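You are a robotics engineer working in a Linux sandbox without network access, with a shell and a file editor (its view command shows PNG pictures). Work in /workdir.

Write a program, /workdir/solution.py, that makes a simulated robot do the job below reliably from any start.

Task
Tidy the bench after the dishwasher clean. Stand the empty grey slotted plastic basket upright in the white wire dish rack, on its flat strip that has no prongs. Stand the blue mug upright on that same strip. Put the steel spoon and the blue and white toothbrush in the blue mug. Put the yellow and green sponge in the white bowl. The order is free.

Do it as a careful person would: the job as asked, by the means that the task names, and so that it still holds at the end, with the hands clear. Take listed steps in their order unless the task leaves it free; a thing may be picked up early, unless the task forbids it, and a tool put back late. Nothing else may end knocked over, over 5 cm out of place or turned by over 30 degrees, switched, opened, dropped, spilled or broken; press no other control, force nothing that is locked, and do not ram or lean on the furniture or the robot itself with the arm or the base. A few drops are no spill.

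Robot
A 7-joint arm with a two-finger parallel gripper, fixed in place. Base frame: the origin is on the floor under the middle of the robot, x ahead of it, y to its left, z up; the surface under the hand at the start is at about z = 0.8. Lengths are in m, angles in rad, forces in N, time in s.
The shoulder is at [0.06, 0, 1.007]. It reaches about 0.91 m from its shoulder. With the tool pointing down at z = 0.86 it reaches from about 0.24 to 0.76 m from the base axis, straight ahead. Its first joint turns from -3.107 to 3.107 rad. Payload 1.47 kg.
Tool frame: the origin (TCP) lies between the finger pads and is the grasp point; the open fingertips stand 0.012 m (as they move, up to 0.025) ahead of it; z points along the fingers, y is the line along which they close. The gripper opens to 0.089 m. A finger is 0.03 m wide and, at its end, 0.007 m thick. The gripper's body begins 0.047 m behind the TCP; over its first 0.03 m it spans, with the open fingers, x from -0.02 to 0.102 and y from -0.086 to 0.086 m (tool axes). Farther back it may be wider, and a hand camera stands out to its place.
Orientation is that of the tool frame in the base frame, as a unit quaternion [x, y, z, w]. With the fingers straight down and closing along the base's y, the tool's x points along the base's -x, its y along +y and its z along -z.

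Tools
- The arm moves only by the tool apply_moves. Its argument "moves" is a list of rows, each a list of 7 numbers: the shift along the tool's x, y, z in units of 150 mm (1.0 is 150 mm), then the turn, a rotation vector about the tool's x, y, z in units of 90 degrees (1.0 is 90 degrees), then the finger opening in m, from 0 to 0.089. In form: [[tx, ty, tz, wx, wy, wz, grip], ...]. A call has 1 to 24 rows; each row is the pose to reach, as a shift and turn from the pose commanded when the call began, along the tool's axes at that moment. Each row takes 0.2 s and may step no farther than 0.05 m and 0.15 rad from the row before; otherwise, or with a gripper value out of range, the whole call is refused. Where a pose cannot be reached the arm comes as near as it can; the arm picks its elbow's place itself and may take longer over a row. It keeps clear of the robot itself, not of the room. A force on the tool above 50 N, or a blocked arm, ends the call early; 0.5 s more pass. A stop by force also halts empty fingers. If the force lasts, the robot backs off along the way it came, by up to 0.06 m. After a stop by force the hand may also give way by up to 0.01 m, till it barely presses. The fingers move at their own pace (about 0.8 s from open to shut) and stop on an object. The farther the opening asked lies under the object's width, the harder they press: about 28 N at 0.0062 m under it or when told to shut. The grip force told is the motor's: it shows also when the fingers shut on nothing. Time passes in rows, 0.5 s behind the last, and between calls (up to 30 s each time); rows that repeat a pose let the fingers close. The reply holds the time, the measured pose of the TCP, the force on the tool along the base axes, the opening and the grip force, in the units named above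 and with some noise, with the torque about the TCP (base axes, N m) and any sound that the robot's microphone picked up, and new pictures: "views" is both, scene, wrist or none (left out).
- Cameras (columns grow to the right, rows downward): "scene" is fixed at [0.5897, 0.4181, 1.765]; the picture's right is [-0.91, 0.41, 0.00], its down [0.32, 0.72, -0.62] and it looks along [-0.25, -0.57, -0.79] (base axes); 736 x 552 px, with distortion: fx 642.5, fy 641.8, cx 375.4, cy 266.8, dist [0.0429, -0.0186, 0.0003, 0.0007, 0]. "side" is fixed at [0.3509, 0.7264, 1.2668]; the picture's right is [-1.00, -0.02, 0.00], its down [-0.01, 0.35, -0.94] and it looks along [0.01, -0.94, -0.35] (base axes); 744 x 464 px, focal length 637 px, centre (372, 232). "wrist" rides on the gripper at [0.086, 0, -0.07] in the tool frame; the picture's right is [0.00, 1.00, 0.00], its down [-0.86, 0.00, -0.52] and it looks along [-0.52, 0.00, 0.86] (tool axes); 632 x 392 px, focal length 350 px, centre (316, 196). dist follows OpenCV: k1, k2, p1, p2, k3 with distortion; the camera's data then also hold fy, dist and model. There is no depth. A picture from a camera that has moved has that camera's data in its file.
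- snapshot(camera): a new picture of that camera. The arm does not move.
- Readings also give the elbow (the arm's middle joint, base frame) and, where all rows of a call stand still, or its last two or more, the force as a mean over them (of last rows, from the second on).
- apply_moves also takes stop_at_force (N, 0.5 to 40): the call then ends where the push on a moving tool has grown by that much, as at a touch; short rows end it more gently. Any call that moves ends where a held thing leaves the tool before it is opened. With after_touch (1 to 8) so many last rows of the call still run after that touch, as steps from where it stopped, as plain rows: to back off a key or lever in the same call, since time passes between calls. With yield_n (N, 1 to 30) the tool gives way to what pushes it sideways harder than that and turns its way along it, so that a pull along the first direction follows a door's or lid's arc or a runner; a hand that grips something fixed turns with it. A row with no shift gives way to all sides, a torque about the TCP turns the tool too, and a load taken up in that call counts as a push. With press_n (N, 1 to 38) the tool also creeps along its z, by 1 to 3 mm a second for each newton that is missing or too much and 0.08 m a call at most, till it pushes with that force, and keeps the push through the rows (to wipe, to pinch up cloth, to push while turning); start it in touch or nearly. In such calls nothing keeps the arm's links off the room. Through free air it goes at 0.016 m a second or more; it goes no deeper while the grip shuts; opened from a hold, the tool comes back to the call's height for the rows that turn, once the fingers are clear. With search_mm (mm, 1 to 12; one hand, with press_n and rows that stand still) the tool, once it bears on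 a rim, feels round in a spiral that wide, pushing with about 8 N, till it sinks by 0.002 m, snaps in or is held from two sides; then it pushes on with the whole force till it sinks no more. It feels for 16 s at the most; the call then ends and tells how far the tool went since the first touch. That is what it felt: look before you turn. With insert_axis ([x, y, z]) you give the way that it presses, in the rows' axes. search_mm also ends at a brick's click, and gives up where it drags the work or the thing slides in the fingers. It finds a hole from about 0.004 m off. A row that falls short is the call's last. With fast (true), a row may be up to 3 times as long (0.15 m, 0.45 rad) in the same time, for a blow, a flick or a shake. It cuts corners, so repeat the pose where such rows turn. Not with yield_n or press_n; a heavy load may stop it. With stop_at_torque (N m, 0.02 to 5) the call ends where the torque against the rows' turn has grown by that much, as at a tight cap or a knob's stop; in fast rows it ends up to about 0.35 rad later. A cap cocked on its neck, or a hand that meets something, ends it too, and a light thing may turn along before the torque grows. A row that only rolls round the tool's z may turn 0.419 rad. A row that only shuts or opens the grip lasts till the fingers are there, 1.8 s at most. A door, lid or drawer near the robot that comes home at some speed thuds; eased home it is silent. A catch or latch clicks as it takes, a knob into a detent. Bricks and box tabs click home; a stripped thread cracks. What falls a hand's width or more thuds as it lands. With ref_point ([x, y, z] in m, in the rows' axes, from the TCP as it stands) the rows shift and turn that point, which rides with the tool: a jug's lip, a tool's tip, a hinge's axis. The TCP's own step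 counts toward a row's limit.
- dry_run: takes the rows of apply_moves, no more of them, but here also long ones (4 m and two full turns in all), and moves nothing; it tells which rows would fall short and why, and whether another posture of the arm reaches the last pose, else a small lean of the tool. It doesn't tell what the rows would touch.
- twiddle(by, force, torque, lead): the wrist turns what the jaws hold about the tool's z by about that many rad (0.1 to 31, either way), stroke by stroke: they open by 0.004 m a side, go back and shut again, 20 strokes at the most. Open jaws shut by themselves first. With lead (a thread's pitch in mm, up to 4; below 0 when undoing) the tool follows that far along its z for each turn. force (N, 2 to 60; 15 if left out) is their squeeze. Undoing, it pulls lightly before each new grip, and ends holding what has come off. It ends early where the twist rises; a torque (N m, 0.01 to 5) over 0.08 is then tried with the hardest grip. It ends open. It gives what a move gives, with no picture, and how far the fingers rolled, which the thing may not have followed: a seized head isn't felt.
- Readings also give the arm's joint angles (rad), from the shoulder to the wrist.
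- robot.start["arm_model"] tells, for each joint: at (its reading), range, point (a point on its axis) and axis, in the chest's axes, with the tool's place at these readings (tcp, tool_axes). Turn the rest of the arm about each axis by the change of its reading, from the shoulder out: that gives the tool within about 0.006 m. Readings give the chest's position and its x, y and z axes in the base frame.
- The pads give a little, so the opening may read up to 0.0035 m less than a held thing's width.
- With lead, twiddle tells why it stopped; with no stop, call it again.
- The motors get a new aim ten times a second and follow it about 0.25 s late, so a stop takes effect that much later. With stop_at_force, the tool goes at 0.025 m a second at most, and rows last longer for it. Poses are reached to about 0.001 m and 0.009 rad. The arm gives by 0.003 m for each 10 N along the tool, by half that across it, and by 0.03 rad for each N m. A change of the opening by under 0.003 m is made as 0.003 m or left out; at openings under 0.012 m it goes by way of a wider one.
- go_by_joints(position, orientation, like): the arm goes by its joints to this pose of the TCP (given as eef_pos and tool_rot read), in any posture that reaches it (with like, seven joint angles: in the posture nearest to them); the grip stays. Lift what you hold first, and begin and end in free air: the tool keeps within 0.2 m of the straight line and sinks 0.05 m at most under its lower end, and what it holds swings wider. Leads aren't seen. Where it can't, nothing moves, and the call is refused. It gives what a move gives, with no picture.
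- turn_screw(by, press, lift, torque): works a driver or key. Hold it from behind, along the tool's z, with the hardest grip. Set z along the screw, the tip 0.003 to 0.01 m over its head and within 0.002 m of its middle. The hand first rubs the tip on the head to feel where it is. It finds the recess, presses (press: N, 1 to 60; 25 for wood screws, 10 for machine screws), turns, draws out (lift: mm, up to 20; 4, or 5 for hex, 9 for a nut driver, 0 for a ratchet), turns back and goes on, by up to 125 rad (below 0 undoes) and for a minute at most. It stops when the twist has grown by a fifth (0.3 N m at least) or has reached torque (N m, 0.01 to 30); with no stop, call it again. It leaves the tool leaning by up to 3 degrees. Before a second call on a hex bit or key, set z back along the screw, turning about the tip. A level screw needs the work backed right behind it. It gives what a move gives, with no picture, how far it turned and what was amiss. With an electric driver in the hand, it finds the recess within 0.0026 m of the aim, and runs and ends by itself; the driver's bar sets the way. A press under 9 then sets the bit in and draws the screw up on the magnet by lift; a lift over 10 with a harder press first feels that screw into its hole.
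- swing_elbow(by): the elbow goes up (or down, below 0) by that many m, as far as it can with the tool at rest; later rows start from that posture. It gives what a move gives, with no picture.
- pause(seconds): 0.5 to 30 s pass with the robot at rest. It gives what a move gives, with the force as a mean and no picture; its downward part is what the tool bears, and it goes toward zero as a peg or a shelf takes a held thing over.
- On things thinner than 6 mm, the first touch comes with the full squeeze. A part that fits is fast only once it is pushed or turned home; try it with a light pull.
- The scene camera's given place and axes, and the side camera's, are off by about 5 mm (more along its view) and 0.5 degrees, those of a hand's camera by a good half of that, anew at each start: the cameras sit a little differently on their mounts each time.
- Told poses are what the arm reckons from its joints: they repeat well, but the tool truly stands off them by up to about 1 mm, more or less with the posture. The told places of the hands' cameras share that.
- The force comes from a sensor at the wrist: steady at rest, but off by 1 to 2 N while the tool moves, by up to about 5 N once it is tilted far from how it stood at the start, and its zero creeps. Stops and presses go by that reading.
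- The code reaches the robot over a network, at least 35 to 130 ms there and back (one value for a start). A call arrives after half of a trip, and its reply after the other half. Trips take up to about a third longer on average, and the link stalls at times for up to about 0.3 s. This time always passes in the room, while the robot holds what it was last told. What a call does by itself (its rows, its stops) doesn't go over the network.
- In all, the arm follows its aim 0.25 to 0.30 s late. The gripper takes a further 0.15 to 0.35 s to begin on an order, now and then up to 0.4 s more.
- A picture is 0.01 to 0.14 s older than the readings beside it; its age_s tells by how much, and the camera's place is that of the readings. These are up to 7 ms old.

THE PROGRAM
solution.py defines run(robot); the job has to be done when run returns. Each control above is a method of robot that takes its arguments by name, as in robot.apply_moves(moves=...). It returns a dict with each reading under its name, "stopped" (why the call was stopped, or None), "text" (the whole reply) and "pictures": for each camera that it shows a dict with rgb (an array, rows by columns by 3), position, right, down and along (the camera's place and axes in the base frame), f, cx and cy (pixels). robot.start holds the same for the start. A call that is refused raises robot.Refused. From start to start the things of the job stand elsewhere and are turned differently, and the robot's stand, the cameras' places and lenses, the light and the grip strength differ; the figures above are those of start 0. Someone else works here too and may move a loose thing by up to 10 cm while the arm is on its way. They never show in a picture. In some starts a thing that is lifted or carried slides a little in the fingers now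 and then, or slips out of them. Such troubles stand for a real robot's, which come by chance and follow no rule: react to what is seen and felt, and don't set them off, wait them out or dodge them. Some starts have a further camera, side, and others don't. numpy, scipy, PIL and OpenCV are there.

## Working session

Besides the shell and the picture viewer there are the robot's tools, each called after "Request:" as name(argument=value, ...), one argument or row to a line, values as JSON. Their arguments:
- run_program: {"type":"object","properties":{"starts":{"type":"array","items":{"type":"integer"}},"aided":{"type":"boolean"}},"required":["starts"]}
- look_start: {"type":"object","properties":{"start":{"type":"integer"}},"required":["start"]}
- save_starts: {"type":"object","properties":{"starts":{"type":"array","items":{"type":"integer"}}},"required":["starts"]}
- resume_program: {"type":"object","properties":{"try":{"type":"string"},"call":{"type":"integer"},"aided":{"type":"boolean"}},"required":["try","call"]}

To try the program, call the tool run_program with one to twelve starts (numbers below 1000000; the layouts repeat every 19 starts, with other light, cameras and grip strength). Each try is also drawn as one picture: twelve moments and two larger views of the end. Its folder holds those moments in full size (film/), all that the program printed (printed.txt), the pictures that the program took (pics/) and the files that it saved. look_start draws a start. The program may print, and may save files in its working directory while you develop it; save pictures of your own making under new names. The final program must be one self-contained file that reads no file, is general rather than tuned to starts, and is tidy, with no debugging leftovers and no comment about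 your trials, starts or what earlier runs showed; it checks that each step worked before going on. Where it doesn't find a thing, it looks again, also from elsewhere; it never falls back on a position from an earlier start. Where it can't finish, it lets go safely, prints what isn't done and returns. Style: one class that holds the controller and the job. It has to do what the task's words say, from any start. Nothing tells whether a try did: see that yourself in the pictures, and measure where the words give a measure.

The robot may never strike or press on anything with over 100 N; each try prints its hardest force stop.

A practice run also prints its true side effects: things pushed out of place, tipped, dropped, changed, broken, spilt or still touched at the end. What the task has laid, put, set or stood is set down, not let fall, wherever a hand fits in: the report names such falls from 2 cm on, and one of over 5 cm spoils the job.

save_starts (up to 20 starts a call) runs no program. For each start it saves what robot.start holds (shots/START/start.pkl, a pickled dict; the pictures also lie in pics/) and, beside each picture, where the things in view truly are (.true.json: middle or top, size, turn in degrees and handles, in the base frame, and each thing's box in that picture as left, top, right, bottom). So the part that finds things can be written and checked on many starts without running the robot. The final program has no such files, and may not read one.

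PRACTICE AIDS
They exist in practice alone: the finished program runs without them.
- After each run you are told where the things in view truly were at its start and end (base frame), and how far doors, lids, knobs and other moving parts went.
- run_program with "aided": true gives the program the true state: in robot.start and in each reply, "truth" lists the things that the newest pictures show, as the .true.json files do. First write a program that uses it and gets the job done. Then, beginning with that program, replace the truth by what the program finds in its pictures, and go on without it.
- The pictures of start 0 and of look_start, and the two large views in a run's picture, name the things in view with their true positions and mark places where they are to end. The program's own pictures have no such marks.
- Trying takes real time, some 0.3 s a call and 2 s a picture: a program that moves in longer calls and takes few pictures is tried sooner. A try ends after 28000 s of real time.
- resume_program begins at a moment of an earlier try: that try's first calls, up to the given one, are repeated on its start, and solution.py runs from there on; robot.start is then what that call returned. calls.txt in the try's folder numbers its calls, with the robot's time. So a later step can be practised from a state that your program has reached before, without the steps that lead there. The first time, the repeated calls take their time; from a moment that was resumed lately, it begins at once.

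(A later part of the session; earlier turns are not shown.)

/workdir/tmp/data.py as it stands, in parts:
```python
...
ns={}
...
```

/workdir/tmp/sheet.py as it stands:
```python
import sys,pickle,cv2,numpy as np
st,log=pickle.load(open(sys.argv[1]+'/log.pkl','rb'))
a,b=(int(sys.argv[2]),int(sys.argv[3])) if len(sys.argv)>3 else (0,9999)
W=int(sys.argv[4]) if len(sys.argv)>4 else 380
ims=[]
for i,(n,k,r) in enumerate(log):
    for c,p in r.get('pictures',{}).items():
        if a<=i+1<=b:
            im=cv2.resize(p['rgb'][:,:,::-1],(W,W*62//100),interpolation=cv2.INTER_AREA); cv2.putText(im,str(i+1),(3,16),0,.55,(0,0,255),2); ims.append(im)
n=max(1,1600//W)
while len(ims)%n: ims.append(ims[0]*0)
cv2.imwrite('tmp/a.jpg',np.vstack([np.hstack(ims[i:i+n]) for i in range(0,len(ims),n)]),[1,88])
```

Request:
run_program(
  starts=[0,6,7,8,10,11,13,15],
  aided=true,
)

```text
start 0: the program ran to its end; ended at 290 s after 178 calls; force stops 0; side effects: none; picture: runs/006_start0/film.png
truly, at the start (base frame, m): cutlery basket middle [0.529, -0.202, 0.891], turned -95.0 degrees; drainer top [0.407, -0.57, 0.824], turned -90.0 degrees; used mug middle [0.349, 0.114, 0.847], turned -55.0 degrees; spoon middle [0.369, -0.266, 0.809], turned -4.0 degrees; toothbrush middle [0.309, -0.174, 0.808], turned -27.0 degrees; sponge middle [0.558, -0.043, 0.816]; used cereal bowl middle [0.718, -0.065, 0.834], turned 175.0 degrees
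truly, at the end (base frame, m): cutlery basket middle [0.406, -0.613, 0.915], turned -180.0 degrees; drainer top [0.407, -0.57, 0.824], turned -90.0 degrees; used mug middle [0.415, -0.442, 0.871], turned -63.0 degrees; spoon middle [0.387, -0.445, 0.908], turned 59.0 degrees; toothbrush middle [0.405, -0.435, 0.92], turned -100.0 degrees; sponge middle [0.713, -0.065, 0.841]; used cereal bowl middle [0.718, -0.065, 0.834], turned 175.0 degrees; measuring cup middle [0.574, 0.157, 0.828], turned -125.0 degrees; lid middle [0.87, -0.1, 1.027], turned -90.0 degrees
truly, parts that move: kitchen scale tare button slides from 0 (shut) to 2 (open) mm: -0 at the start, -0 to -0 on the way, -0 at the end; spray bottle trigger turns from 0 (shut) to 20 (open) degrees: -0 at the start, -0 to -0 on the way, -0 at the end

start 6: the program ran to its end; ended at 289 s after 184 calls; force stops 0; side effects: none; picture: runs/006_start6/film.png
truly, at the start (base frame, m): cutlery basket middle [0.588, 0.302, 0.891], turned -50.0 degrees; drainer top [0.761, -0.044, 0.824], turned -45.0 degrees; used mug middle [0.334, 0.317, 0.847], turned -77.0 degrees; spoon middle [0.52, 0.144, 0.809], turned 41.0 degrees; toothbrush middle [0.42, 0.128, 0.808], turned 61.0 degrees; sponge middle [0.499, 0.339, 0.816]; used cereal bowl middle [0.756, 0.423, 0.834], turned -133.0 degrees
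truly, at the end (base frame, m): cutlery basket middle [0.791, -0.076, 0.915], turned -135.0 degrees; used mug middle [0.676, 0.047, 0.871], turned -26.0 degrees; spoon middle [0.668, 0.03, 0.907], turned 112.0 degrees; toothbrush middle [0.684, 0.057, 0.916], turned -31.0 degrees; sponge middle [0.756, 0.425, 0.841]; used cereal bowl middle [0.756, 0.423, 0.834], turned -133.0 degrees
truly, parts that move: kitchen scale tare button slides from 0 (shut) to 2 (open) mm: -0 at the start, -0 to -0 on the way, -0 at the end; spray bottle trigger turns from 0 (shut) to 20 (open) degrees: -0 at the start, -0 to -0 on the way, -0 at the end

start 7: the program ran to its end; ended at 285 s after 181 calls; force stops 0; side effects: none; picture: runs/006_start7/film.png
truly, at the start (base frame, m): cutlery basket middle [0.552, 0.267, 0.891], turned -50.0 degrees; drainer top [0.726, -0.08, 0.824], turned -45.0 degrees; used mug middle [0.156, 0.396, 0.847], turned -11.0 degrees; spoon middle [0.484, 0.109, 0.809], turned 41.0 degrees; toothbrush middle [0.358, 0.151, 0.808], turned -139.0 degrees; sponge middle [0.551, 0.478, 0.816]; used cereal bowl middle [0.693, 0.396, 0.834], turned -45.0 degrees
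truly, at the end (base frame, m): cutlery basket middle [0.756, -0.108, 0.915], turned -135.0 degrees; drainer top [0.726, -0.08, 0.824], turned -45.0 degrees; used mug middle [0.642, 0.019, 0.871], turned -19.0 degrees; spoon middle [0.636, 0.0, 0.907], turned 121.0 degrees; toothbrush middle [0.635, 0.02, 0.918], turned -42.0 degrees; sponge middle [0.686, 0.396, 0.841]; used cereal bowl middle [0.693, 0.396, 0.834], turned -45.0 degrees
truly, parts that move: kitchen scale tare button slides from 0 (shut) to 2 (open) mm: -0 at the start, -0 to -0 on the way, -0 at the end; spray bottle trigger turns from 0 (shut) to 20 (open) degrees: -0 at the start, -0 to -0 on the way, -0 at the end; left bench drawer slides from 0 (shut) to 420 (open) mm: 0 at the start, 0 to 0 on the way, 0 at the end

start 8: the program ran to its end; ended at 326 s after 212 calls; force stops 0; side effects: none; picture: runs/006_start8/film.png
truly, at the start (base frame, m): cutlery basket middle [0.529, -0.202, 0.891], turned -95.0 degrees; drainer top [0.407, -0.57, 0.824], turned -90.0 degrees; used mug middle [0.461, -0.054, 0.847], turned -162.0 degrees; spoon middle [0.369, -0.266, 0.809], turned -4.0 degrees; toothbrush middle [0.303, -0.094, 0.808], turned 87.0 degrees; sponge middle [0.607, -0.067, 0.816]; used cereal bowl middle [0.741, -0.22, 0.834], turned 178.0 degrees
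truly, at the end (base frame, m): cutlery basket middle [0.404, -0.611, 0.915], turned -179.0 degrees; drainer top [0.407, -0.57, 0.824], turned -90.0 degrees; used mug middle [0.416, -0.441, 0.871], turned -64.0 degrees; spoon middle [0.402, -0.451, 0.907], turned 77.0 degrees; toothbrush middle [0.404, -0.435, 0.919], turned -103.0 degrees; sponge middle [0.742, -0.218, 0.841]; used cereal bowl middle [0.741, -0.22, 0.834], turned 178.0 degrees; measuring cup middle [0.574, 0.157, 0.828], turned -125.0 degrees; lid middle [0.87, -0.1, 1.027], turned -90.0 degrees; mug middle [0.83, -0.15, 1.427], turned -140.0 degrees
truly, parts that move: spray bottle trigger turns from 0 (shut) to 20 (open) degrees: -0 at the start, -0 to -0 on the way, -0 at the end; kitchen scale tare button slides from 0 (shut) to 2 (open) mm: -0 at the start, -0 to -0 on the way, -0 at the end; left bench drawer slides from 0 (shut) to 420 (open) mm: 0 at the start, 0 to 0 on the way, 0 at the end; right bench drawer slides from 0 (shut) to 420 (open) mm: 0 at the start, 0 to 0 on the way, 0 at the end

start 10: the program ran to its end; ended at 804 s after 486 calls; force stops 3, the hardest at 58 N; side effects: none; picture: runs/006_start10/film.png
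truly, at the start (base frame, m): cutlery basket middle [0.623, 0.267, 0.891], turned -50.0 degrees; drainer top [0.797, -0.08, 0.824], turned -45.0 degrees; used mug middle [0.347, 0.303, 0.847], turned -154.0 degrees; spoon middle [0.555, 0.109, 0.809], turned 41.0 degrees; toothbrush middle [0.355, 0.136, 0.808], turned 134.0 degrees; sponge middle [0.538, 0.388, 0.816]; used cereal bowl middle [0.747, 0.439, 0.834], turned -133.0 degrees
truly, at the end (base frame, m): cutlery basket middle [0.824, -0.103, 0.915], turned -134.0 degrees; drainer top [0.797, -0.08, 0.824], turned -45.0 degrees; used mug middle [0.713, 0.02, 0.872], turned -25.0 degrees; spoon middle [0.635, 0.141, 0.809], turned 30.0 degrees; toothbrush middle [0.513, 0.217, 0.808], turned -6.0 degrees; sponge middle [0.743, 0.443, 0.841]; used cereal bowl middle [0.747, 0.44, 0.834], turned -133.0 degrees
truly, parts that move: spray bottle trigger turns from 0 (shut) to 20 (open) degrees: -0 at the start, -0 to -0 on the way, -0 at the end; kitchen scale tare button slides from 0 (shut) to 2 (open) mm: -0 at the start, -0 to -0 on the way, -0 at the end; left bench drawer slides from 0 (shut) to 420 (open) mm: 0 at the start, 0 to 0 on the way, 0 at the end

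start 11: the program ran to its end; ended at 288 s after 181 calls; force stops 0; side effects: none; picture: runs/006_start11/film.png
truly, at the start (base frame, m): cutlery basket middle [0.623, 0.267, 0.891], turned -50.0 degrees; drainer top [0.797, -0.08, 0.824], turned -45.0 degrees; used mug middle [0.404, 0.147, 0.847], turned -135.0 degrees; spoon middle [0.555, 0.109, 0.809], turned 41.0 degrees; toothbrush middle [0.404, 0.371, 0.808], turned 133.0 degrees; sponge middle [0.603, 0.465, 0.816]; used cereal bowl middle [0.764, 0.396, 0.834], turned -45.0 degrees; measuring cup middle [0.401, 0.552, 0.828], turned -80.0 degrees
truly, at the end (base frame, m): cutlery basket middle [0.825, -0.107, 0.915], turned -135.0 degrees; used mug middle [0.712, 0.015, 0.871], turned -25.0 degrees; spoon middle [0.705, -0.004, 0.907], turned 115.0 degrees; toothbrush middle [0.707, 0.017, 0.918], turned -47.0 degrees; sponge middle [0.757, 0.395, 0.841]; used cereal bowl middle [0.763, 0.396, 0.834], turned -45.0 degrees
truly, parts that move: spray bottle trigger turns from 0 (shut) to 20 (open) degrees: -0 at the start, -0 to -0 on the way, -0 at the end; left bench drawer slides from 0 (shut) to 420 (open) mm: 0 at the start, 0 to 0 on the way, 0 at the end; kitchen scale tare button slides from 0 (shut) to 2 (open) mm: -0 at the start, -0 to -0 on the way, -0 at the end; right bench drawer slides from 0 (shut) to 420 (open) mm: 0 at the start, 0 to 0 on the way, 0 at the end

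start 13: the program ran to its end; ended at 812 s after 537 calls; force stops 0; side effects: none; picture: runs/006_start13/film.png
truly, at the start (base frame, m): cutlery basket middle [0.587, 0.373, 0.891], turned -50.0 degrees; drainer top [0.761, 0.026, 0.824], turned -45.0 degrees; used mug middle [0.404, 0.409, 0.847], turned 4.0 degrees; spoon middle [0.52, 0.215, 0.809], turned 41.0 degrees; toothbrush middle [0.336, 0.296, 0.808], turned -47.0 degrees; sponge middle [0.541, 0.533, 0.816]; used cereal bowl middle [0.728, 0.502, 0.834], turned -45.0 degrees
truly, at the end (base frame, m): cutlery basket middle [0.791, -0.003, 0.915], turned -135.0 degrees; used mug middle [0.678, 0.117, 0.871], turned -31.0 degrees; spoon middle [0.661, 0.1, 0.907], turned 91.0 degrees; toothbrush middle [0.658, 0.247, 0.875], turned 9.0 degrees; sponge middle [0.549, 0.537, 0.816]; used cereal bowl middle [0.728, 0.502, 0.834], turned -45.0 degrees
truly, parts that move: kitchen scale tare button slides from 0 (shut) to 2 (open) mm: -0 at the start, -0 to -0 on the way, -0 at the end; spray bottle trigger turns from 0 (shut) to 20 (open) degrees: -0 at the start, -0 to -0 on the way, -0 at the end; left bench drawer slides from 0 (shut) to 420 (open) mm: 0 at the start, 0 to 0 on the way, 0 at the end; right bench drawer slides from 0 (shut) to 420 (open) mm: 0 at the start, 0 to 0 on the way, 0 at the end

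start 15: the program ran to its end; ended at 886 s after 569 calls; force stops 0; side effects: none; picture: runs/006_start15/film.png
truly, at the start (base frame, m): cutlery basket middle [0.579, 0.148, 0.891], turned -95.0 degrees; drainer top [0.47, -0.228, 0.824], turned -86.0 degrees; used mug middle [0.435, 0.449, 0.847], turned 96.0 degrees; spoon middle [0.419, 0.084, 0.809], turned -4.0 degrees; toothbrush middle [0.29, 0.211, 0.808], turned -86.0 degrees; sponge middle [0.556, 0.332, 0.816]; used cereal bowl middle [0.77, 0.14, 0.834], turned -90.0 degrees; dish rack middle [0.553, -0.222, 0.863], turned -86.0 degrees
truly, at the end (base frame, m): cutlery basket middle [0.465, -0.173, 0.915], turned -176.0 degrees; drainer top [0.47, -0.228, 0.824], turned -86.0 degrees; used mug middle [0.488, -0.331, 0.872], turned 58.0 degrees; spoon middle [0.677, -0.459, 0.809], turned -178.0 degrees; toothbrush middle [0.632, -0.431, 0.808], turned 0.0 degrees; sponge middle [0.768, 0.143, 0.841]; used cereal bowl middle [0.77, 0.14, 0.834], turned -90.0 degrees; dish rack middle [0.553, -0.222, 0.863], turned -86.0 degrees
truly, parts that move: kitchen scale tare button slides from 0 (shut) to 2 (open) mm: -0 at the start, -0 to -0 on the way, -0 at the end; spray bottle trigger turns from 0 (shut) to 20 (open) degrees: -0 at the start, -0 to -0 on the way, -0 at the end; left bench drawer slides from 0 (shut) to 420 (open) mm: 0 at the start, 0 to 0 on the way, 0 at the end; right bench drawer slides from 0 (shut) to 420 (open) mm: 0 at the start, 0 to 0 on the way, 0 at the end
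```

```bash
cd /workdir && cut -c1-150 runs/006_start10/debug.txt | head -120
```

```text
[0 t=0] match rack 0.7 0.62 [ 0.857 -0.013  0.8    5.493] err 8mm -0deg z=1.13
[0 t=0] match bowl 0.7 0.83 [ 0.748  0.45   0.8   -0.084] err 12mm 0deg z=1.13
[0 t=0] match basket 0.7 0.78 [0.626 0.272 0.8   0.681] err 6mm -1deg z=1.13
[0 t=0] match mug 0.7 0.90 [0.358 0.322 0.8   3.691] err 13mm 6deg z=1.13
[0 t=0] match sponge 0.7 0.83 [0.542 0.396 0.8   0.632] err 8mm 0deg z=1.13
[0 t=0] match toothbrush 0.7 1.03 [0.354 0.147 0.8   5.516] err 11mm 2deg z=1.13
[4 t=13] match rack 0.13 1.01 [ 0.856 -0.015  0.8    5.502] err 6mm 0deg z=1.10
[7 t=17] match basket 0.13 0.92 [0.619 0.269 0.8   0.714] err 4mm 1deg z=1.10
[10 t=20] match basket 0.13 0.89 [0.62  0.27  0.8   0.701] err 5mm 0deg z=1.09
[12 t=21] match basket 0.13 0.72 [0.618 0.274 0.8   0.705] err 9mm 0deg z=1.02
[14 t=26] feel None False [ 0. -0.  0.] [-0.2, -0.2, -0.7] 0.06
[16 t=30] grip basket 0.0096 27.9
[20 t=40] feel basket False [ 0.  0. -0.] [0.0, 0.1, -0.7] 0.0096
[21 t=41] feel basket True [0.    0.    0.017] [0.3, 0.2, 0.7] 0.0096
[28 t=50] match basket 0.13 0.90 [ 0.827 -0.099  0.824  2.384] err 5mm 1deg z=1.10
[31 t=56] match mug 0.13 0.85 [0.357 0.312 0.8   3.564] err 7mm -2deg z=1.10
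[35 t=63] match mug 0.13 0.80 [0.365 0.314 0.8   3.483] err 3mm -6deg z=1.00
[37 t=65] match mug 0.13 0.64 [0.366 0.31  0.8   3.342] err 2mm -14deg z=0.93
[39 t=70] feel None False [-0.  0.  0.] [0.3, 0.4, 0.3] 0.0396
[41 t=73] grip mug 0.0079 28.0
[45 t=86] feel mug False [-0.001 -0.002 -0.001] [0.1, 0.2, -2.4] 0.0077
[46 t=88] feel mug True [-0.001  0.001  0.003] [-0.2, 0.4, -1.0] 0.0077
[53 t=100] match mug 0.13 0.88 [0.697 0.033 0.824 5.866] err 5mm 1deg z=1.10
[56 t=102] match mug 0.13 0.91 [0.698 0.033 0.824 5.929] err 5mm 5deg z=1.10
[56 t=102] in mug spoon [-1.15  -1.001 -0.755] 0.0
[57 t=102] match spoon 0.7 0.90 [0.557 0.12  0.8   0.706] err 11mm -1deg z=1.10
[60 t=106] match spoon 0.13 0.94 [0.556 0.116 0.8   0.766] err 8mm 3deg z=1.10
[64 t=114] match spoon 0.13 0.97 [0.56  0.109 0.8   0.766] err 5mm 3deg z=0.94
[66 t=116] match spoon 0.13 0.97 [0.558 0.112 0.8   0.724] err 5mm 0deg z=0.88
[68 t=120] feel None False [ 0.     0.    -0.001] [0.1, -0.1, 0.2] 0.0355
[69 t=122] feel None True [ 0.    -0.     0.006] [-0.2, 0.2, 0.6] 0.0355
[72 t=126] grip spoon 0.0108 27.9
[76 t=134] match mug 0.13 0.25 [0.766 0.094 0.824 4.083] err 96mm -101deg z=1.12
[76 t=134] TROUBLE the mug is no longer where it was
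    None [ 0.668  0.066  1.116 -0.824  0.786  0.006]
[87 t=157] match mug 0.13 0.90 [0.698 0.033 0.824 5.922] err 5mm 4deg z=1.10
[87 t=157] in mug spoon [-1.145 -1.001 -0.748] 0.0
[90 t=160] match spoon 0.13 0.97 [0.572 0.091 0.8   0.542] err 7mm 0deg z=1.10
[95 t=170] match spoon 0.13 0.98 [0.575 0.082 0.8   0.565] err 5mm 1deg z=0.94
[97 t=172] match spoon 0.13 0.95 [0.587 0.098 0.8   0.514] err 4mm -2deg z=0.88
[99 t=176] feel None False [-0.     0.001  0.   ] [-0.2, 0.0, 0.6] 0.036
[100 t=178] feel None True [0.    0.    0.006] [0.3, 0.3, 0.6] 0.036
[102 t=181] grip spoon 0.0 22.6
[102 t=181] TROUBLE the fingers missed the spoon
    None [ 0.54   0.061  0.826 -2.574 -0.002  0.001]
[111 t=196] match mug 0.13 0.89 [0.698 0.033 0.824 5.929] err 5mm 5deg z=1.10
[111 t=196] in mug spoon [-1.131 -0.991 -0.736] 0.0
[115 t=200] match spoon 0.13 0.97 [0.637 0.148 0.8   0.561] err 7mm 1deg z=1.10
[118 t=203] match spoon 0.13 0.97 [0.636 0.148 0.8   0.57 ] err 7mm 2deg z=1.10
[122 t=212] match spoon 0.13 0.98 [0.637 0.143 0.8   0.519] err 4mm -1deg z=0.95
[124 t=214] match spoon 0.13 0.98 [0.638 0.144 0.8   0.509] err 6mm -2deg z=0.88
[126 t=219] feel None False [-0.  0.  0.] [0.3, -0.1, 0.5] 0.0355
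[127 t=221] feel None True [-0.    -0.     0.006] [-0.3, -0.2, 0.9] 0.0355
[130 t=225] grip spoon 0.0113 28.0
[134 t=233] match mug 0.13 0.26 [0.767 0.093 0.824 4.111] err 96mm -99deg z=1.12
[134 t=233] TROUBLE the mug is no longer where it was
    None [ 0.667  0.066  1.115 -0.816  0.783 -0.006]
[138 t=244] feel spoon False [ 0.001 -0.     0.003] [-0.4, 0.2, 4.6] 0.0113
[146 t=259] match mug 0.13 0.90 [0.698 0.033 0.824 5.922] err 5mm 4deg z=1.10
[146 t=259] in mug spoon [-1.127 -1.001 -0.753] 0.0
[149 t=261] match mug 0.13 0.90 [0.697 0.033 0.824 5.929] err 5mm 5deg z=1.10
[149 t=261] in mug toothbrush [-1.133 -0.989 -0.77 ] 0.0
[152 t=264] match toothbrush 0.13 1.01 [0.356 0.14  0.8   5.482] err 4mm 0deg z=1.10
[155 t=270] match toothbrush 0.13 1.03 [0.352 0.132 0.8   5.482] err 5mm 0deg z=0.94
[157 t=272] match toothbrush 0.13 1.04 [0.353 0.133 0.8   5.488] err 3mm 0deg z=0.88
[159 t=277] feel None False [-0.  0.  0.] [0.1, 0.0, 0.4] 0.0355
[160 t=279] feel None True [-0.     0.     0.005] [-0.1, 0.0, 1.0] 0.0355
[163 t=283] grip toothbrush 0.0101 27.6
[167 t=293] match mug 0.13 0.40 [0.67  0.069 0.8   2.302] err 49mm 157deg z=1.11
[167 t=293] TROUBLE the mug is no longer where it was
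    None [ 0.666  0.067  1.109 -0.824  0.784 -0.   ]
[171 t=307] feel toothbrush True [0.001 0.001 0.003] [0.3, -0.1, 1.1] 0.0101
[179 t=320] match mug 0.13 0.90 [0.698 0.033 0.824 5.936] err 5mm 5deg z=1.10
[179 t=320] in mug toothbrush [-1.138 -1.003 -0.745] 0.0
[182 t=324] match toothbrush 0.13 1.01 [0.352 0.137 0.8   5.487] err 5mm 1deg z=1.10
[186 t=331] match toothbrush 0.13 1.04 [0.352 0.127 0.8   5.487] err 5mm 1deg z=0.94
[188 t=333] match toothbrush 0.13 1.03 [0.353 0.128 0.8   5.499] err 4mm 2deg z=0.88
[190 t=338] feel None False [-0.    -0.    -0.001] [0.0, -0.4, 0.6] 0.0355
[191 t=339] feel None True [0.    0.    0.006] [-0.1, -0.4, 1.1] 0.0355
[194 t=343] grip toothbrush 0.0 22.6
[194 t=343] TROUBLE the toothbrush slipped from the fingers
    stopped in row 4: the held thing left the tool; the commanded pose is now the measured one [ 0.329  0.151  0.856  2.347 -0.009 -0.004]
[202 t=357] match mug 0.13 0.88 [0.698 0.032 0.824 5.936] err 5mm 5deg z=1.10
[202 t=357] in mug toothbrush [-1.124 -0.99  -0.74 ] 0.0
[205 t=361] match toothbrush 0.13 0.99 [0.351 0.135 0.8   5.476] err 5mm -0deg z=1.10
[208 t=367] match toothbrush 0.13 1.02 [0.35  0.13  0.8   5.505] err 1mm 1deg z=0.94
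[210 t=369] match toothbrush 0.13 1.03 [0.35  0.129 0.8   5.488] err 2mm 0deg z=0.88
[212 t=373] feel None False [ 0. -0.  0.] [0.3, -0.5, 0.3] 0.0355
[213 t=375] feel None True [0.    0.    0.006] [-0.2, -0.7, 0.7] 0.0353
[216 t=379] grip toothbrush 0.0101 27.9
[220 t=390] match mug 0.13 0.37 [0.651 0.061 0.8   2.011] err 56mm 140deg z=1.11
[220 t=390] TROUBLE the mug is no longer where it was
    None [ 0.667  0.067  1.109 -0.815  0.781  0.002]
[224 t=404] feel toothbrush True [0.001 0.    0.003] [0.0, -0.5, 1.0] 0.0096
[233 t=418] match mug 0.13 0.89 [0.698 0.032 0.824 5.936] err 5mm 5deg z=1.10
[233 t=418] in mug toothbrush [-1.12  -0.987 -0.735] 0.0
[236 t=423] match bowl 0.13 0.97 [0.742 0.446 0.8   0.021] err 9mm 0deg z=1.10
[239 t=425] match sponge 0.13 1.00 [0.536 0.395 0.8   0.631] err 7mm 0deg z=1.10
[242 t=429] match sponge 0.13 0.99 [0.536 0.391 0.8   0.613] err 4mm -1deg z=0.95
[244 t=430] match sponge 0.13 0.93 [0.533 0.39  0.8   0.631] err 5mm 0deg z=0.88
[246 t=434] feel None False [ 0.    -0.001  0.   ] [0.2, -0.6, 0.1] 0.0888
[248 t=438] grip sponge 0.0437 7.7
[251 t=442] match bowl 0.13 0.34 [0.75  0.444 0.8   0.005] err 6mm 0deg z=0.96
[251 t=442] TROUBLE the bowl is no longer where it was
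    None [0.735 0.442 0.96  0.581 0.569 0.001]
[254 t=449] feel sponge False [-0.     0.001  0.003] [0.2, -0.6, 4.4] 0.0439
[261 t=458] match bowl 0.13 0.97 [0.744 0.446 0.8   0.042] err 8mm 0deg z=1.10
[264 t=460] match sponge 0.13 1.00 [0.536 0.397 0.8   0.624] err 6mm 1deg z=1.10
[267 t=464] match sponge 0.13 0.99 [0.534 0.395 0.8   0.605] err 6mm -0deg z=0.95
[269 t=465] match sponge 0.13 0.92 [0.532 0.392 0.8   0.612] err 6mm 0deg z=0.88
[271 t=469] feel None False [ 0. -0. -0.] [0.1, -0.6, 0.3] 0.0888
[273 t=473] grip sponge 0.0437 7.2
[276 t=477] match bowl 0.13 0.23 [0.75  0.448 0.8   0.053] err 10mm 0deg z=0.96
[276 t=477] TROUBLE the bowl is no longer where it was
    None [0.737 0.442 0.96  0.582 0.605 0.001]
[279 t=484] feel sponge False [0.001 0.001 0.003] [-0.4, -1.2, 4.6] 0.0439
[286 t=494] match bowl 0.13 0.97 [0.742 0.446 0.8   0.021] err 9mm 0deg z=1.10
[289 t=496] match sponge 0.13 1.00 [0.535 0.401 0.8   0.585] err 5mm -1deg z=1.10
[292 t=499] match sponge 0.13 0.99 [0.534 0.399 0.8   0.606] err 4mm 0deg z=0.95
[294 t=501] match sponge 0.13 0.92 [0.531 0.398 0.8   0.616] err 5mm 1deg z=0.88
```

```bash
cd /workdir && python3 tmp/sheet.py runs/006_start10 56 104 320 && grep -h -A1 TROUBLE runs/006_start1[35]/debug.txt runs/006_start8/debug.txt | cut -c1-170 | grep -v '^--'; grep TROUBLE runs/006_start10/debug.txt | tail -8
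```

```text
[113 t=197] TROUBLE the toothbrush slipped from the fingers
    stopped in row 23: the held thing left the tool; the commanded pose is now the measured one [ 0.532  0.236  1.088 -0.444  0.445 -0.001]
[162 t=267] TROUBLE the toothbrush is nowhere to be seen
    None [ 0.272  0.254  1.16   0.867  0.135 -0.003]
[210 t=334] TROUBLE the toothbrush is nowhere to be seen
    None [0.272 0.253 1.16  0.876 0.139 0.004]
[235 t=368] TROUBLE the bowl is no longer where it was
    None [0.719 0.5   0.961 0.65  0.697 0.004]
[260 t=407] TROUBLE the bowl is no longer where it was
    None [0.719 0.499 0.961 0.65  0.701 0.001]
[285 t=445] TROUBLE the bowl is no longer where it was
    None [ 0.718  0.499  0.96   0.649  0.704 -0.002]
[350 t=536] TROUBLE the toothbrush is nowhere to be seen
    None [0.273 0.253 1.16  0.867 0.134 0.004]
[398 t=603] TROUBLE the toothbrush is nowhere to be seen
    None [ 0.272  0.252  1.16   0.876  0.135 -0.004]
[446 t=674] TROUBLE the toothbrush is nowhere to be seen
    None [0.272 0.252 1.16  0.871 0.132 0.003]
[471 t=709] TROUBLE the bowl is no longer where it was
    None [0.718 0.5   0.96  0.651 0.694 0.003]
[496 t=748] TROUBLE the bowl is no longer where it was
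    None [ 0.718  0.5    0.96   0.652  0.696 -0.007]
[521 t=785] TROUBLE the bowl is no longer where it was
    None [0.718 0.5   0.961 0.646 0.697 0.004]
[129 t=246] TROUBLE the spoon does not stay where it was seen
    None [0.38  0.078 1.099 0.237 0.135 0.002]
[208 t=370] TROUBLE no way within the arm's reach
    None [ 0.591 -0.391  1.1   -0.639  0.714  0.002]
[300 t=512] TROUBLE the toothbrush is nowhere to be seen
    None [0.272 0.252 1.16  0.876 0.146 0.   ]
[345 t=576] TROUBLE the toothbrush is nowhere to be seen
    None [0.272 0.253 1.16  0.871 0.137 0.   ]
[396 t=649] TROUBLE no way within the arm's reach
    None [ 0.589 -0.393  1.1   -0.644  0.704  0.007]
[406 t=660] TROUBLE no way within the arm's reach
    None [ 0.59  -0.394  1.099 -0.639  0.696 -0.004]
[416 t=671] TROUBLE no way within the arm's reach
    None [ 0.59  -0.393  1.1   -0.628  0.702 -0.006]
[462 t=730] TROUBLE the toothbrush is nowhere to be seen
    None [0.272 0.252 1.16  0.878 0.141 0.003]
[507 t=793] TROUBLE the toothbrush is nowhere to be seen
    None [ 0.272  0.252  1.16   0.878  0.138 -0.007]
[552 t=861] TROUBLE the toothbrush is nowhere to be seen
    None [ 0.272  0.253  1.16   0.875  0.134 -0.001]
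[118 t=198] TROUBLE the toothbrush slipped from the fingers
    stopped in row 9: the held thing left the tool; the commanded pose is now the measured one [ 0.495 -0.106  1.06  -1.071 -0.     0.   ]
[251 t=442] TROUBLE the bowl is no longer where it was
[276 t=477] TROUBLE the bowl is no longer where it was
[330 t=553] TROUBLE the arm stopped short (stopped in row 4: the force on the tool passed its limit at 58 N (the readings are from after the stop); the commanded pose is now the measured one)
[349 t=580] TROUBLE the fingers met something beside the spoon
[368 t=610] TROUBLE the fingers met something beside the spoon
[399 t=661] TROUBLE the toothbrush met the mug's rim
[433 t=726] TROUBLE the mug is no longer where it was
[464 t=770] TROUBLE the toothbrush met the mug's rim
```

View /workdir/tmp/a.jpg

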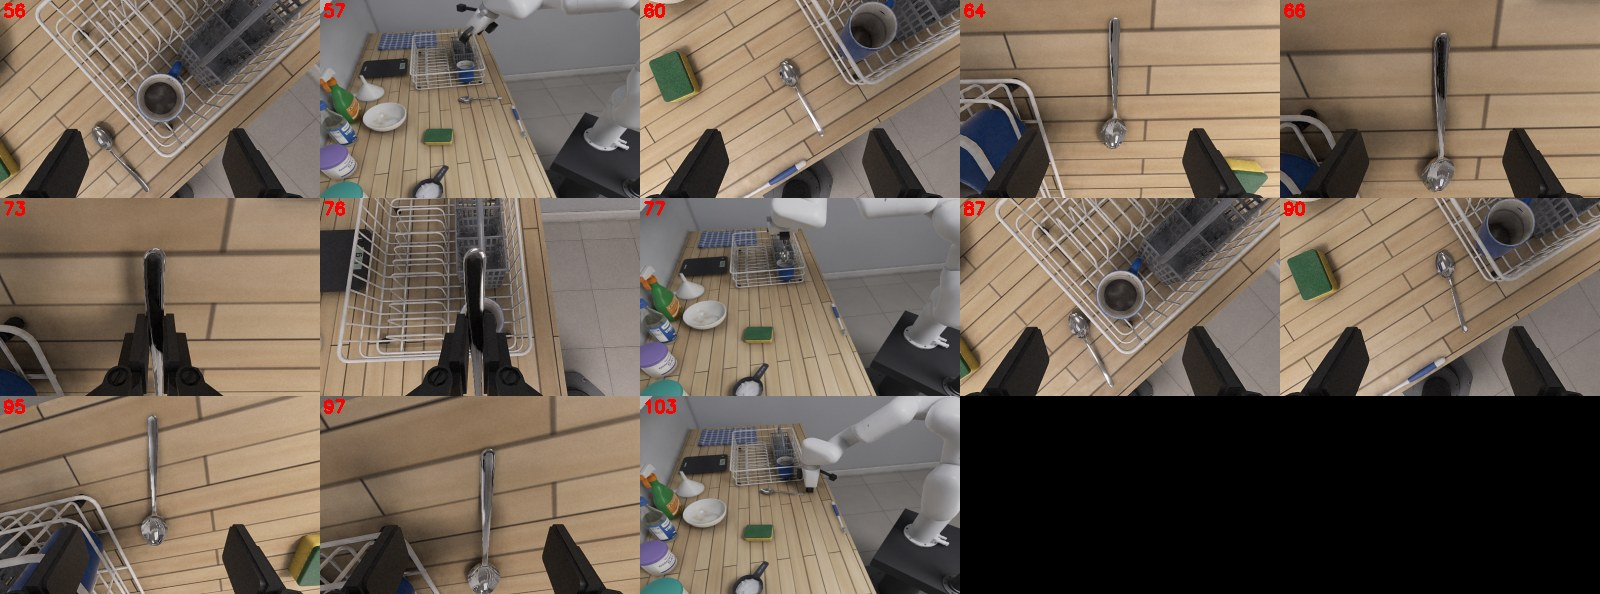

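```bash
cd /workdir && cat > tmp/trace.py <<'EOF'
import sys; sys.path.insert(0,'tmp')
from data import *
np.set_printoptions(precision=3,suppress=True,linewidth=200)
st,log=pickle.load(open(sys.argv[1]+'/log.pkl','rb')); name=sys.argv[2]; a,b=int(sys.argv[3]),int(sys.argv[4])
last=st
for i,(n,k,r) in enumerate(log):
    if 'eef_pos' in r: last=r
    if not a<=i+1<=b: continue
    t=[t for t in r.get('truth',[]) if ns['NAMES'].get(t['name'])==name]
    R=Rotation.from_quat(last['tool_rot']); p=ns['pose_from'](last['eef_pos'],R)
    s=''
    if t: t=t[0]; s=f"{np.array(t['centre'])} yaw {t.get('yaw')} tilt {t.get('tilt')} in tool {R.inv().apply(np.array(t['centre'])-last['eef_pos'])}"
    print(i+1,n[:5],len(k.get('moves',[])),f"t={last['time']:.1f}",p[:5],f"w={last['gripper_width']:.4f} f={last['grip_force']:.0f}",s,(r.get('stopped') or '')[:45],r.get('sound',''))
EOF
python3 tmp/trace.py runs/006_start10 spoon 71 103; python3 - <<'EOF'
import pickle
st,log=pickle.load(open('/workdir/runs/006_start10/log.pkl','rb'))
print({k for n,a,r in log for k in r})
EOF
```

```text
71 apply 3 t=124.6 [ 0.531  0.082  0.826 -2.366 -0.   ] w=0.0108 f=28 [0.557 0.107 0.809] yaw 43.0 tilt 14 in tool [-0.036 -0.     0.017]  
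72 apply 4 t=126.0 [ 0.531  0.082  0.856 -2.368  0.   ] w=0.0108 f=28 [0.557 0.107 0.84 ] yaw 43.0 tilt 14 in tool [-0.036 -0.     0.016]  
73 snaps 0 t=126.0 [ 0.531  0.082  0.856 -2.368  0.   ] w=0.0108 f=28 [0.557 0.107 0.84 ] yaw 43.0 tilt 14 in tool [-0.036 -0.     0.016]  
74 apply 24 t=131.4 [ 0.528  0.088  1.059 -0.688 -0.004] w=0.0108 f=28 [0.5   0.111 1.043] yaw 139.0 tilt 13 in tool [-0.036  0.     0.017]  
75 apply 8 t=133.6 [ 0.668  0.066  1.116 -0.824  0.786] w=0.0108 f=27 [0.659 0.076 1.078] yaw 131.0 tilt 48 in tool [-0.036 -0.     0.018]  
76 snaps 0 t=133.6 [ 0.668  0.066  1.116 -0.824  0.786] w=0.0108 f=27 [0.659 0.076 1.078] yaw 131.0 tilt 48 in tool [-0.036 -0.     0.018]  
77 snaps 0 t=133.6 [ 0.668  0.066  1.116 -0.824  0.786] w=0.0108 f=27 [0.659 0.076 1.079] yaw 131.0 tilt 48 in tool [-0.035 -0.     0.017]  
78 apply 24 t=139.3 [ 0.527  0.088  1.041 -2.268  0.004] w=0.0029 f=24 [0.554 0.113 1.02 ] yaw 40.0 tilt 89 in tool [-0.037 -0.005  0.021]  
79 apply 9 t=141.9 [ 0.531  0.082  0.856 -2.365 -0.003] w=0.0029 f=24 [0.56  0.104 0.835] yaw 35.0 tilt 89 in tool [-0.036 -0.005  0.021]  
80 apply 12 t=143.7 [ 0.53   0.082  0.836 -2.365 -0.003] w=0.0000 f=22 [0.567 0.087 0.809] yaw 30.0 tilt 14 in tool [-0.03  -0.022  0.027] stopped in row 8: the held thing left the too 
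81 apply 3 t=145.3 [ 0.53   0.082  0.836 -2.366 -0.002] w=0.0247 f=0 [0.57  0.084 0.809] yaw 31.0 tilt 2 in tool [-0.03  -0.026  0.027]  
82 apply 7 t=147.2 [ 0.53   0.082  0.935 -2.365 -0.002] w=0.0247 f=0 [0.57  0.084 0.809] yaw 31.0 tilt 2 in tool [-0.03  -0.027  0.126]  
83 apply 3 t=149.4 [ 0.53   0.082  0.936 -2.365 -0.002] w=0.0888 f=0 [0.57  0.084 0.809] yaw 31.0 tilt 2 in tool [-0.029 -0.027  0.127]  
84 apply 24 t=155.1 [ 0.638  0.04   1.097 -0.324  0.377] w=0.0888 f=0 [0.57  0.084 0.809] yaw 31.0 tilt 2 in tool [-0.179 -0.02   0.239]  
85 apply 4 t=156.5 [0.658 0.031 1.1   0.058 0.541] w=0.0888 f=0 [0.57  0.084 0.809] yaw 31.0 tilt 2 in tool [-0.222 -0.06   0.206]  
86 apply 1 t=157.2 [0.657 0.032 1.1   0.052 0.537] w=0.0888 f=0 [0.57  0.084 0.809] yaw 31.0 tilt 2 in tool [-0.221 -0.057  0.207]  
87 snaps 0 t=157.2 [0.657 0.032 1.1   0.052 0.537] w=0.0888 f=0 [0.57  0.084 0.809] yaw 31.0 tilt 2 in tool [-0.221 -0.057  0.207]  
88 apply 6 t=159.4 [0.517 0.107 1.099 0.23  0.551] w=0.0888 f=0 [0.57  0.084 0.809] yaw 31.0 tilt 2 in tool [-0.112  0.036  0.272]  
89 apply 1 t=160.2 [0.518 0.108 1.101 0.233 0.538] w=0.0888 f=0 [0.57  0.084 0.809] yaw 31.0 tilt 2 in tool [-0.111  0.034  0.273]  
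90 snaps 0 t=160.2 [0.518 0.108 1.101 0.233 0.538] w=0.0888 f=0 [0.57  0.084 0.809] yaw 31.0 tilt 2 in tool [-0.111  0.034  0.273]  
91 apply 24 t=165.8 [ 0.534  0.076  1.082 -2.172 -0.003] w=0.0888 f=0 [0.57  0.084 0.809] yaw 31.0 tilt 2 in tool [-0.026 -0.026  0.273]  
92 apply 4 t=167.3 [ 0.539  0.071  1.081 -2.593  0.006] w=0.0888 f=0 [0.57  0.084 0.809] yaw 31.0 tilt 2 in tool [-0.035 -0.005  0.272]  
93 go_by 0 t=168.4 [ 0.538  0.071  1.081 -2.59   0.004] w=0.0888 f=0 [0.57  0.084 0.809] yaw 31.0 tilt 2 in tool [-0.035 -0.005  0.272]  
94 apply 5 t=170.0 [ 0.537  0.07   0.945 -2.599  0.003] w=0.0888 f=0 [0.57  0.084 0.809] yaw 31.0 tilt 2 in tool [-0.036 -0.006  0.136]  
95 snaps 0 t=170.0 [ 0.537  0.07   0.945 -2.599  0.003] w=0.0888 f=0 [0.57  0.084 0.809] yaw 31.0 tilt 2 in tool [-0.036 -0.006  0.136]  
96 apply 4 t=171.6 [ 0.542  0.061  0.875 -2.582 -0.003] w=0.0888 f=0 [0.576 0.09  0.809] yaw 31.0 tilt 1 in tool [-0.044  0.007  0.066]  
97 snaps 0 t=171.6 [ 0.542  0.061  0.875 -2.582 -0.003] w=0.0888 f=0 [0.588 0.101 0.809] yaw 31.0 tilt 0 in tool [-0.06   0.01   0.066]  
98 apply 3 t=173.8 [ 0.542  0.06   0.875 -2.582 -0.005] w=0.0360 f=0 [0.633 0.142 0.809] yaw 31.0 tilt 0 in tool [-0.12   0.021  0.066]  
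99 apply 9 t=176.2 [ 0.541  0.062  0.831 -2.574  0.005] w=0.0360 f=0 [0.633 0.142 0.809] yaw 31.0 tilt 0 in tool [-0.121  0.018  0.022]  
100 apply 9 t=178.2 [ 0.541  0.061  0.825 -2.574  0.003] w=0.0360 f=0 [0.633 0.142 0.809] yaw 31.0 tilt 0 in tool [-0.121  0.019  0.015] stopped in row 7: the force on the tool chang 
101 apply 1 t=179.1 [ 0.54   0.061  0.826 -2.574 -0.002] w=0.0360 f=0 [0.633 0.142 0.809] yaw 31.0 tilt 0 in tool [-0.122  0.018  0.017]  
102 apply 3 t=180.8 [ 0.54   0.061  0.826 -2.574 -0.002] w=0.0000 f=23 [0.633 0.142 0.809] yaw 31.0 tilt 0 in tool [-0.121  0.018  0.017]  
103 snaps 0 t=180.8 [ 0.54   0.061  0.826 -2.574 -0.002] w=0.0000 f=23 [0.633 0.142 0.809] yaw 31.0 tilt 0 in tool [-0.121  0.018  0.017]  
{'chest position', 'chest axes', 'stops so far', 'joint angles', 'heard', "joints allow a turn about the tool's z of", 'stopped in row 3', 'moment', 'pictures', 'time', 'stopped in row 8', 'stopped in row 7', 'tool_rot', 'stopped in row 1', 'stopped in row 11', 'mean force', 'gripper_width', 'stopped in row 19', 'stopped in row 6', 'stopped in row 12', 'wrist_force', 'stopped in row 9', 'stopped in row 2', 'truth', 'elbow', 'stopped', 'eef_pos', 'grip_force', 'stopped in row 4', 'taken'}
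```

```bash
cd /workdir && python3 tmp/trace.py runs/006_start13 toothbrush 108 120; python3 tmp/trace.py runs/006_start8 toothbrush 113 130;  python3 tmp/trace.py runs/006_start10 toothbrush 190 198
```

```text
108 apply 8 t=187.7 [ 0.354  0.275  0.825 -0.86  -0.002] w=0.0355 f=0 [0.336 0.296 0.808] yaw -47.0 tilt 0 in tool [-0.028 -0.     0.017] stopped in row 6: the force on the tool chang 
109 apply 1 t=188.5 [ 0.354  0.275  0.826 -0.86  -0.002] w=0.0355 f=0 [0.336 0.296 0.808] yaw -47.0 tilt 0 in tool [-0.028  0.     0.018]  
110 apply 3 t=190.7 [ 0.354  0.275  0.826 -0.86  -0.002] w=0.0105 f=28 [0.335 0.296 0.808] yaw -47.0 tilt 0 in tool [-0.028  0.001  0.018]  
111 apply 4 t=192.2 [ 0.354  0.275  0.856 -0.86  -0.002] w=0.0105 f=28 [0.336 0.296 0.839] yaw -47.0 tilt 0 in tool [-0.028 -0.     0.017]  
112 snaps 0 t=192.2 [ 0.354  0.275  0.856 -0.86  -0.002] w=0.0105 f=28 [0.336 0.296 0.839] yaw -48.0 tilt 0 in tool [-0.028 -0.     0.017]  
113 apply 24 t=197.3 [ 0.532  0.236  1.088 -0.444  0.445] w=0.0000 f=23 [0.653 0.245 0.876] yaw 7.0 tilt 110 in tool [ 0.004 -0.06   0.237] stopped in row 23: the held thing left the to 
114 snaps 0 t=197.3 [ 0.532  0.236  1.088 -0.444  0.445] w=0.0000 f=23 [0.658 0.247 0.875] yaw 9.0 tilt 110 in tool [ 0.007 -0.064  0.239]  
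115 apply 3 t=199.0 [ 0.532  0.236  1.088 -0.442  0.447] w=0.0248 f=0 [0.658 0.247 0.875] yaw 9.0 tilt 110 in tool [ 0.006 -0.064  0.239]  
116 apply 7 t=201.1 [ 0.517  0.244  1.183 -0.442  0.447] w=0.0248 f=0 [0.658 0.247 0.875] yaw 9.0 tilt 110 in tool [-0.019 -0.063  0.333]  
117 apply 3 t=203.1 [ 0.516  0.244  1.184 -0.442  0.447] w=0.0887 f=0 [0.658 0.247 0.875] yaw 9.0 tilt 110 in tool [-0.019 -0.064  0.333]  
118 apply 7 t=205.1 [0.625 0.114 1.1   0.201 0.541] w=0.0887 f=0 [0.658 0.247 0.875] yaw 9.0 tilt 110 in tool [-0.065 -0.125  0.223]  
119 apply 1 t=205.9 [0.624 0.114 1.1   0.194 0.54 ] w=0.0887 f=0 [0.658 0.247 0.875] yaw 9.0 tilt 110 in tool [-0.065 -0.123  0.224]  
120 snaps 0 t=205.9 [0.624 0.114 1.1   0.194 0.54 ] w=0.0887 f=0 [0.658 0.247 0.875] yaw 9.0 tilt 110 in tool [-0.065 -0.123  0.224]  
113 apply 1 t=186.3 [ 0.301 -0.066  0.826  1.523  0.001] w=0.0355 f=0 [ 0.303 -0.094  0.808] yaw 87.0 tilt 0 in tool [-0.028  0.004  0.018]  
114 apply 3 t=188.2 [ 0.3   -0.066  0.826  1.523 -0.007] w=0.0104 f=28 [ 0.299 -0.094  0.808] yaw 89.0 tilt 1 in tool [-0.028 -0.     0.018]  
115 apply 4 t=189.7 [ 0.301 -0.066  0.856  1.526 -0.007] w=0.0104 f=28 [ 0.299 -0.094  0.839] yaw 89.0 tilt 1 in tool [-0.028 -0.     0.017]  
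116 snaps 0 t=189.7 [ 0.301 -0.066  0.856  1.526 -0.007] w=0.0104 f=28 [ 0.3   -0.094  0.84 ] yaw 89.0 tilt 1 in tool [-0.028  0.001  0.016]  
117 apply 24 t=195.3 [ 0.448 -0.095  1.053 -0.132  0.002] w=0.0104 f=28 [ 0.42  -0.092  1.035] yaw -6.0 tilt 1 in tool [-0.028  0.     0.018]  
118 apply 22 t=197.5 [ 0.495 -0.106  1.06  -1.071 -0.   ] w=0.0000 f=22 [ 0.478 -0.109  0.809] yaw -51.0 tilt 9 in tool [-0.005  0.016  0.251] stopped in row 9: the held thing left the too 
119 snaps 0 t=197.5 [ 0.495 -0.106  1.06  -1.071 -0.   ] w=0.0000 f=22 [ 0.475 -0.112  0.808] yaw -51.0 tilt 16 in tool [-0.004  0.02   0.252]  
120 apply 3 t=199.5 [ 0.495 -0.106  1.06  -1.071 -0.   ] w=0.0248 f=0 [ 0.476 -0.111  0.808] yaw -51.0 tilt 11 in tool [-0.004  0.019  0.252]  
121 apply 7 t=201.5 [ 0.494 -0.106  1.16  -1.071 -0.   ] w=0.0248 f=0 [ 0.476 -0.111  0.808] yaw -51.0 tilt 11 in tool [-0.004  0.019  0.352]  
122 apply 3 t=203.6 [ 0.494 -0.106  1.16  -1.071 -0.   ] w=0.0888 f=0 [ 0.476 -0.111  0.808] yaw -51.0 tilt 11 in tool [-0.004  0.019  0.352]  
123 apply 10 t=206.2 [ 0.382 -0.391  1.1   -0.885  0.538] w=0.0888 f=0 [ 0.476 -0.111  0.808] yaw -51.0 tilt 11 in tool [-0.285 -0.25   0.17 ]  
124 apply 1 t=207.1 [ 0.383 -0.392  1.101 -0.873  0.546] w=0.0888 f=0 [ 0.476 -0.111  0.808] yaw -51.0 tilt 11 in tool [-0.285 -0.253  0.168]  
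125 snaps 0 t=207.1 [ 0.383 -0.392  1.101 -0.873  0.546] w=0.0888 f=0 [ 0.476 -0.111  0.808] yaw -51.0 tilt 11 in tool [-0.285 -0.253  0.168]  
126 apply 9 t=209.7 [ 0.369 -0.117  1.1   -0.363  0.14 ] w=0.0888 f=0 [ 0.476 -0.111  0.808] yaw -51.0 tilt 11 in tool [ 0.056 -0.043  0.303]  
127 apply 1 t=210.6 [ 0.369 -0.118  1.1   -0.365  0.137] w=0.0888 f=0 [ 0.476 -0.111  0.808] yaw -51.0 tilt 11 in tool [ 0.057 -0.044  0.303]  
128 snaps 0 t=210.6 [ 0.369 -0.118  1.1   -0.365  0.137] w=0.0888 f=0 [ 0.476 -0.111  0.808] yaw -51.0 tilt 11 in tool [ 0.057 -0.044  0.303]  
129 snaps 0 t=210.6 [ 0.369 -0.118  1.1   -0.365  0.137] w=0.0888 f=0 [ 0.476 -0.111  0.808] yaw -51.0 tilt 11 in tool [ 0.057 -0.044  0.303]  
130 apply 5 t=212.7 [ 0.447 -0.093  1.1   -0.243  0.501] w=0.0888 f=0 [ 0.476 -0.111  0.808] yaw -51.0 tilt 11 in tool [-0.112  0.009  0.272]  
190 apply 9 t=337.5 [0.329 0.151 0.83  2.345 0.001] w=0.0355 f=0 [0.354 0.132 0.808] yaw 133.0 tilt 11 in tool [-0.031  0.005  0.022]  
191 apply 8 t=339.4 [0.329 0.151 0.825 2.347 0.002] w=0.0355 f=0 [0.354 0.132 0.808] yaw 133.0 tilt 11 in tool [-0.031  0.004  0.017] stopped in row 7: the force on the tool chang 
192 apply 1 t=340.2 [ 0.329  0.151  0.826  2.347 -0.008] w=0.0355 f=0 [0.354 0.132 0.808] yaw 133.0 tilt 11 in tool [-0.031  0.005  0.018]  
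193 apply 3 t=342.0 [ 0.329  0.15   0.826  2.347 -0.008] w=0.0103 f=28 [0.351 0.129 0.808] yaw 136.0 tilt 1 in tool [-0.031  0.001  0.018]  
194 apply 4 t=343.3 [ 0.329  0.151  0.856  2.347 -0.009] w=0.0000 f=23 [0.35  0.131 0.808] yaw 134.0 tilt 11 in tool [-0.028  0.001  0.048] stopped in row 4: the held thing left the too 
195 snaps 0 t=343.3 [ 0.329  0.151  0.856  2.347 -0.009] w=0.0000 f=23 [0.35  0.131 0.808] yaw 134.0 tilt 11 in tool [-0.028  0.001  0.048]  
196 apply 3 t=345.2 [ 0.329  0.151  0.856  2.347 -0.009] w=0.0247 f=0 [0.35  0.131 0.808] yaw 134.0 tilt 11 in tool [-0.028  0.001  0.048]  
197 apply 7 t=347.3 [ 0.329  0.151  0.956  2.347 -0.009] w=0.0247 f=0 [0.35  0.131 0.808] yaw 134.0 tilt 11 in tool [-0.028  0.001  0.149]  
198 apply 3 t=349.5 [ 0.329  0.151  0.956  2.347 -0.009] w=0.0888 f=0 [0.35  0.131 0.808] yaw 134.0 tilt 11 in tool [-0.027  0.001  0.148]  
```

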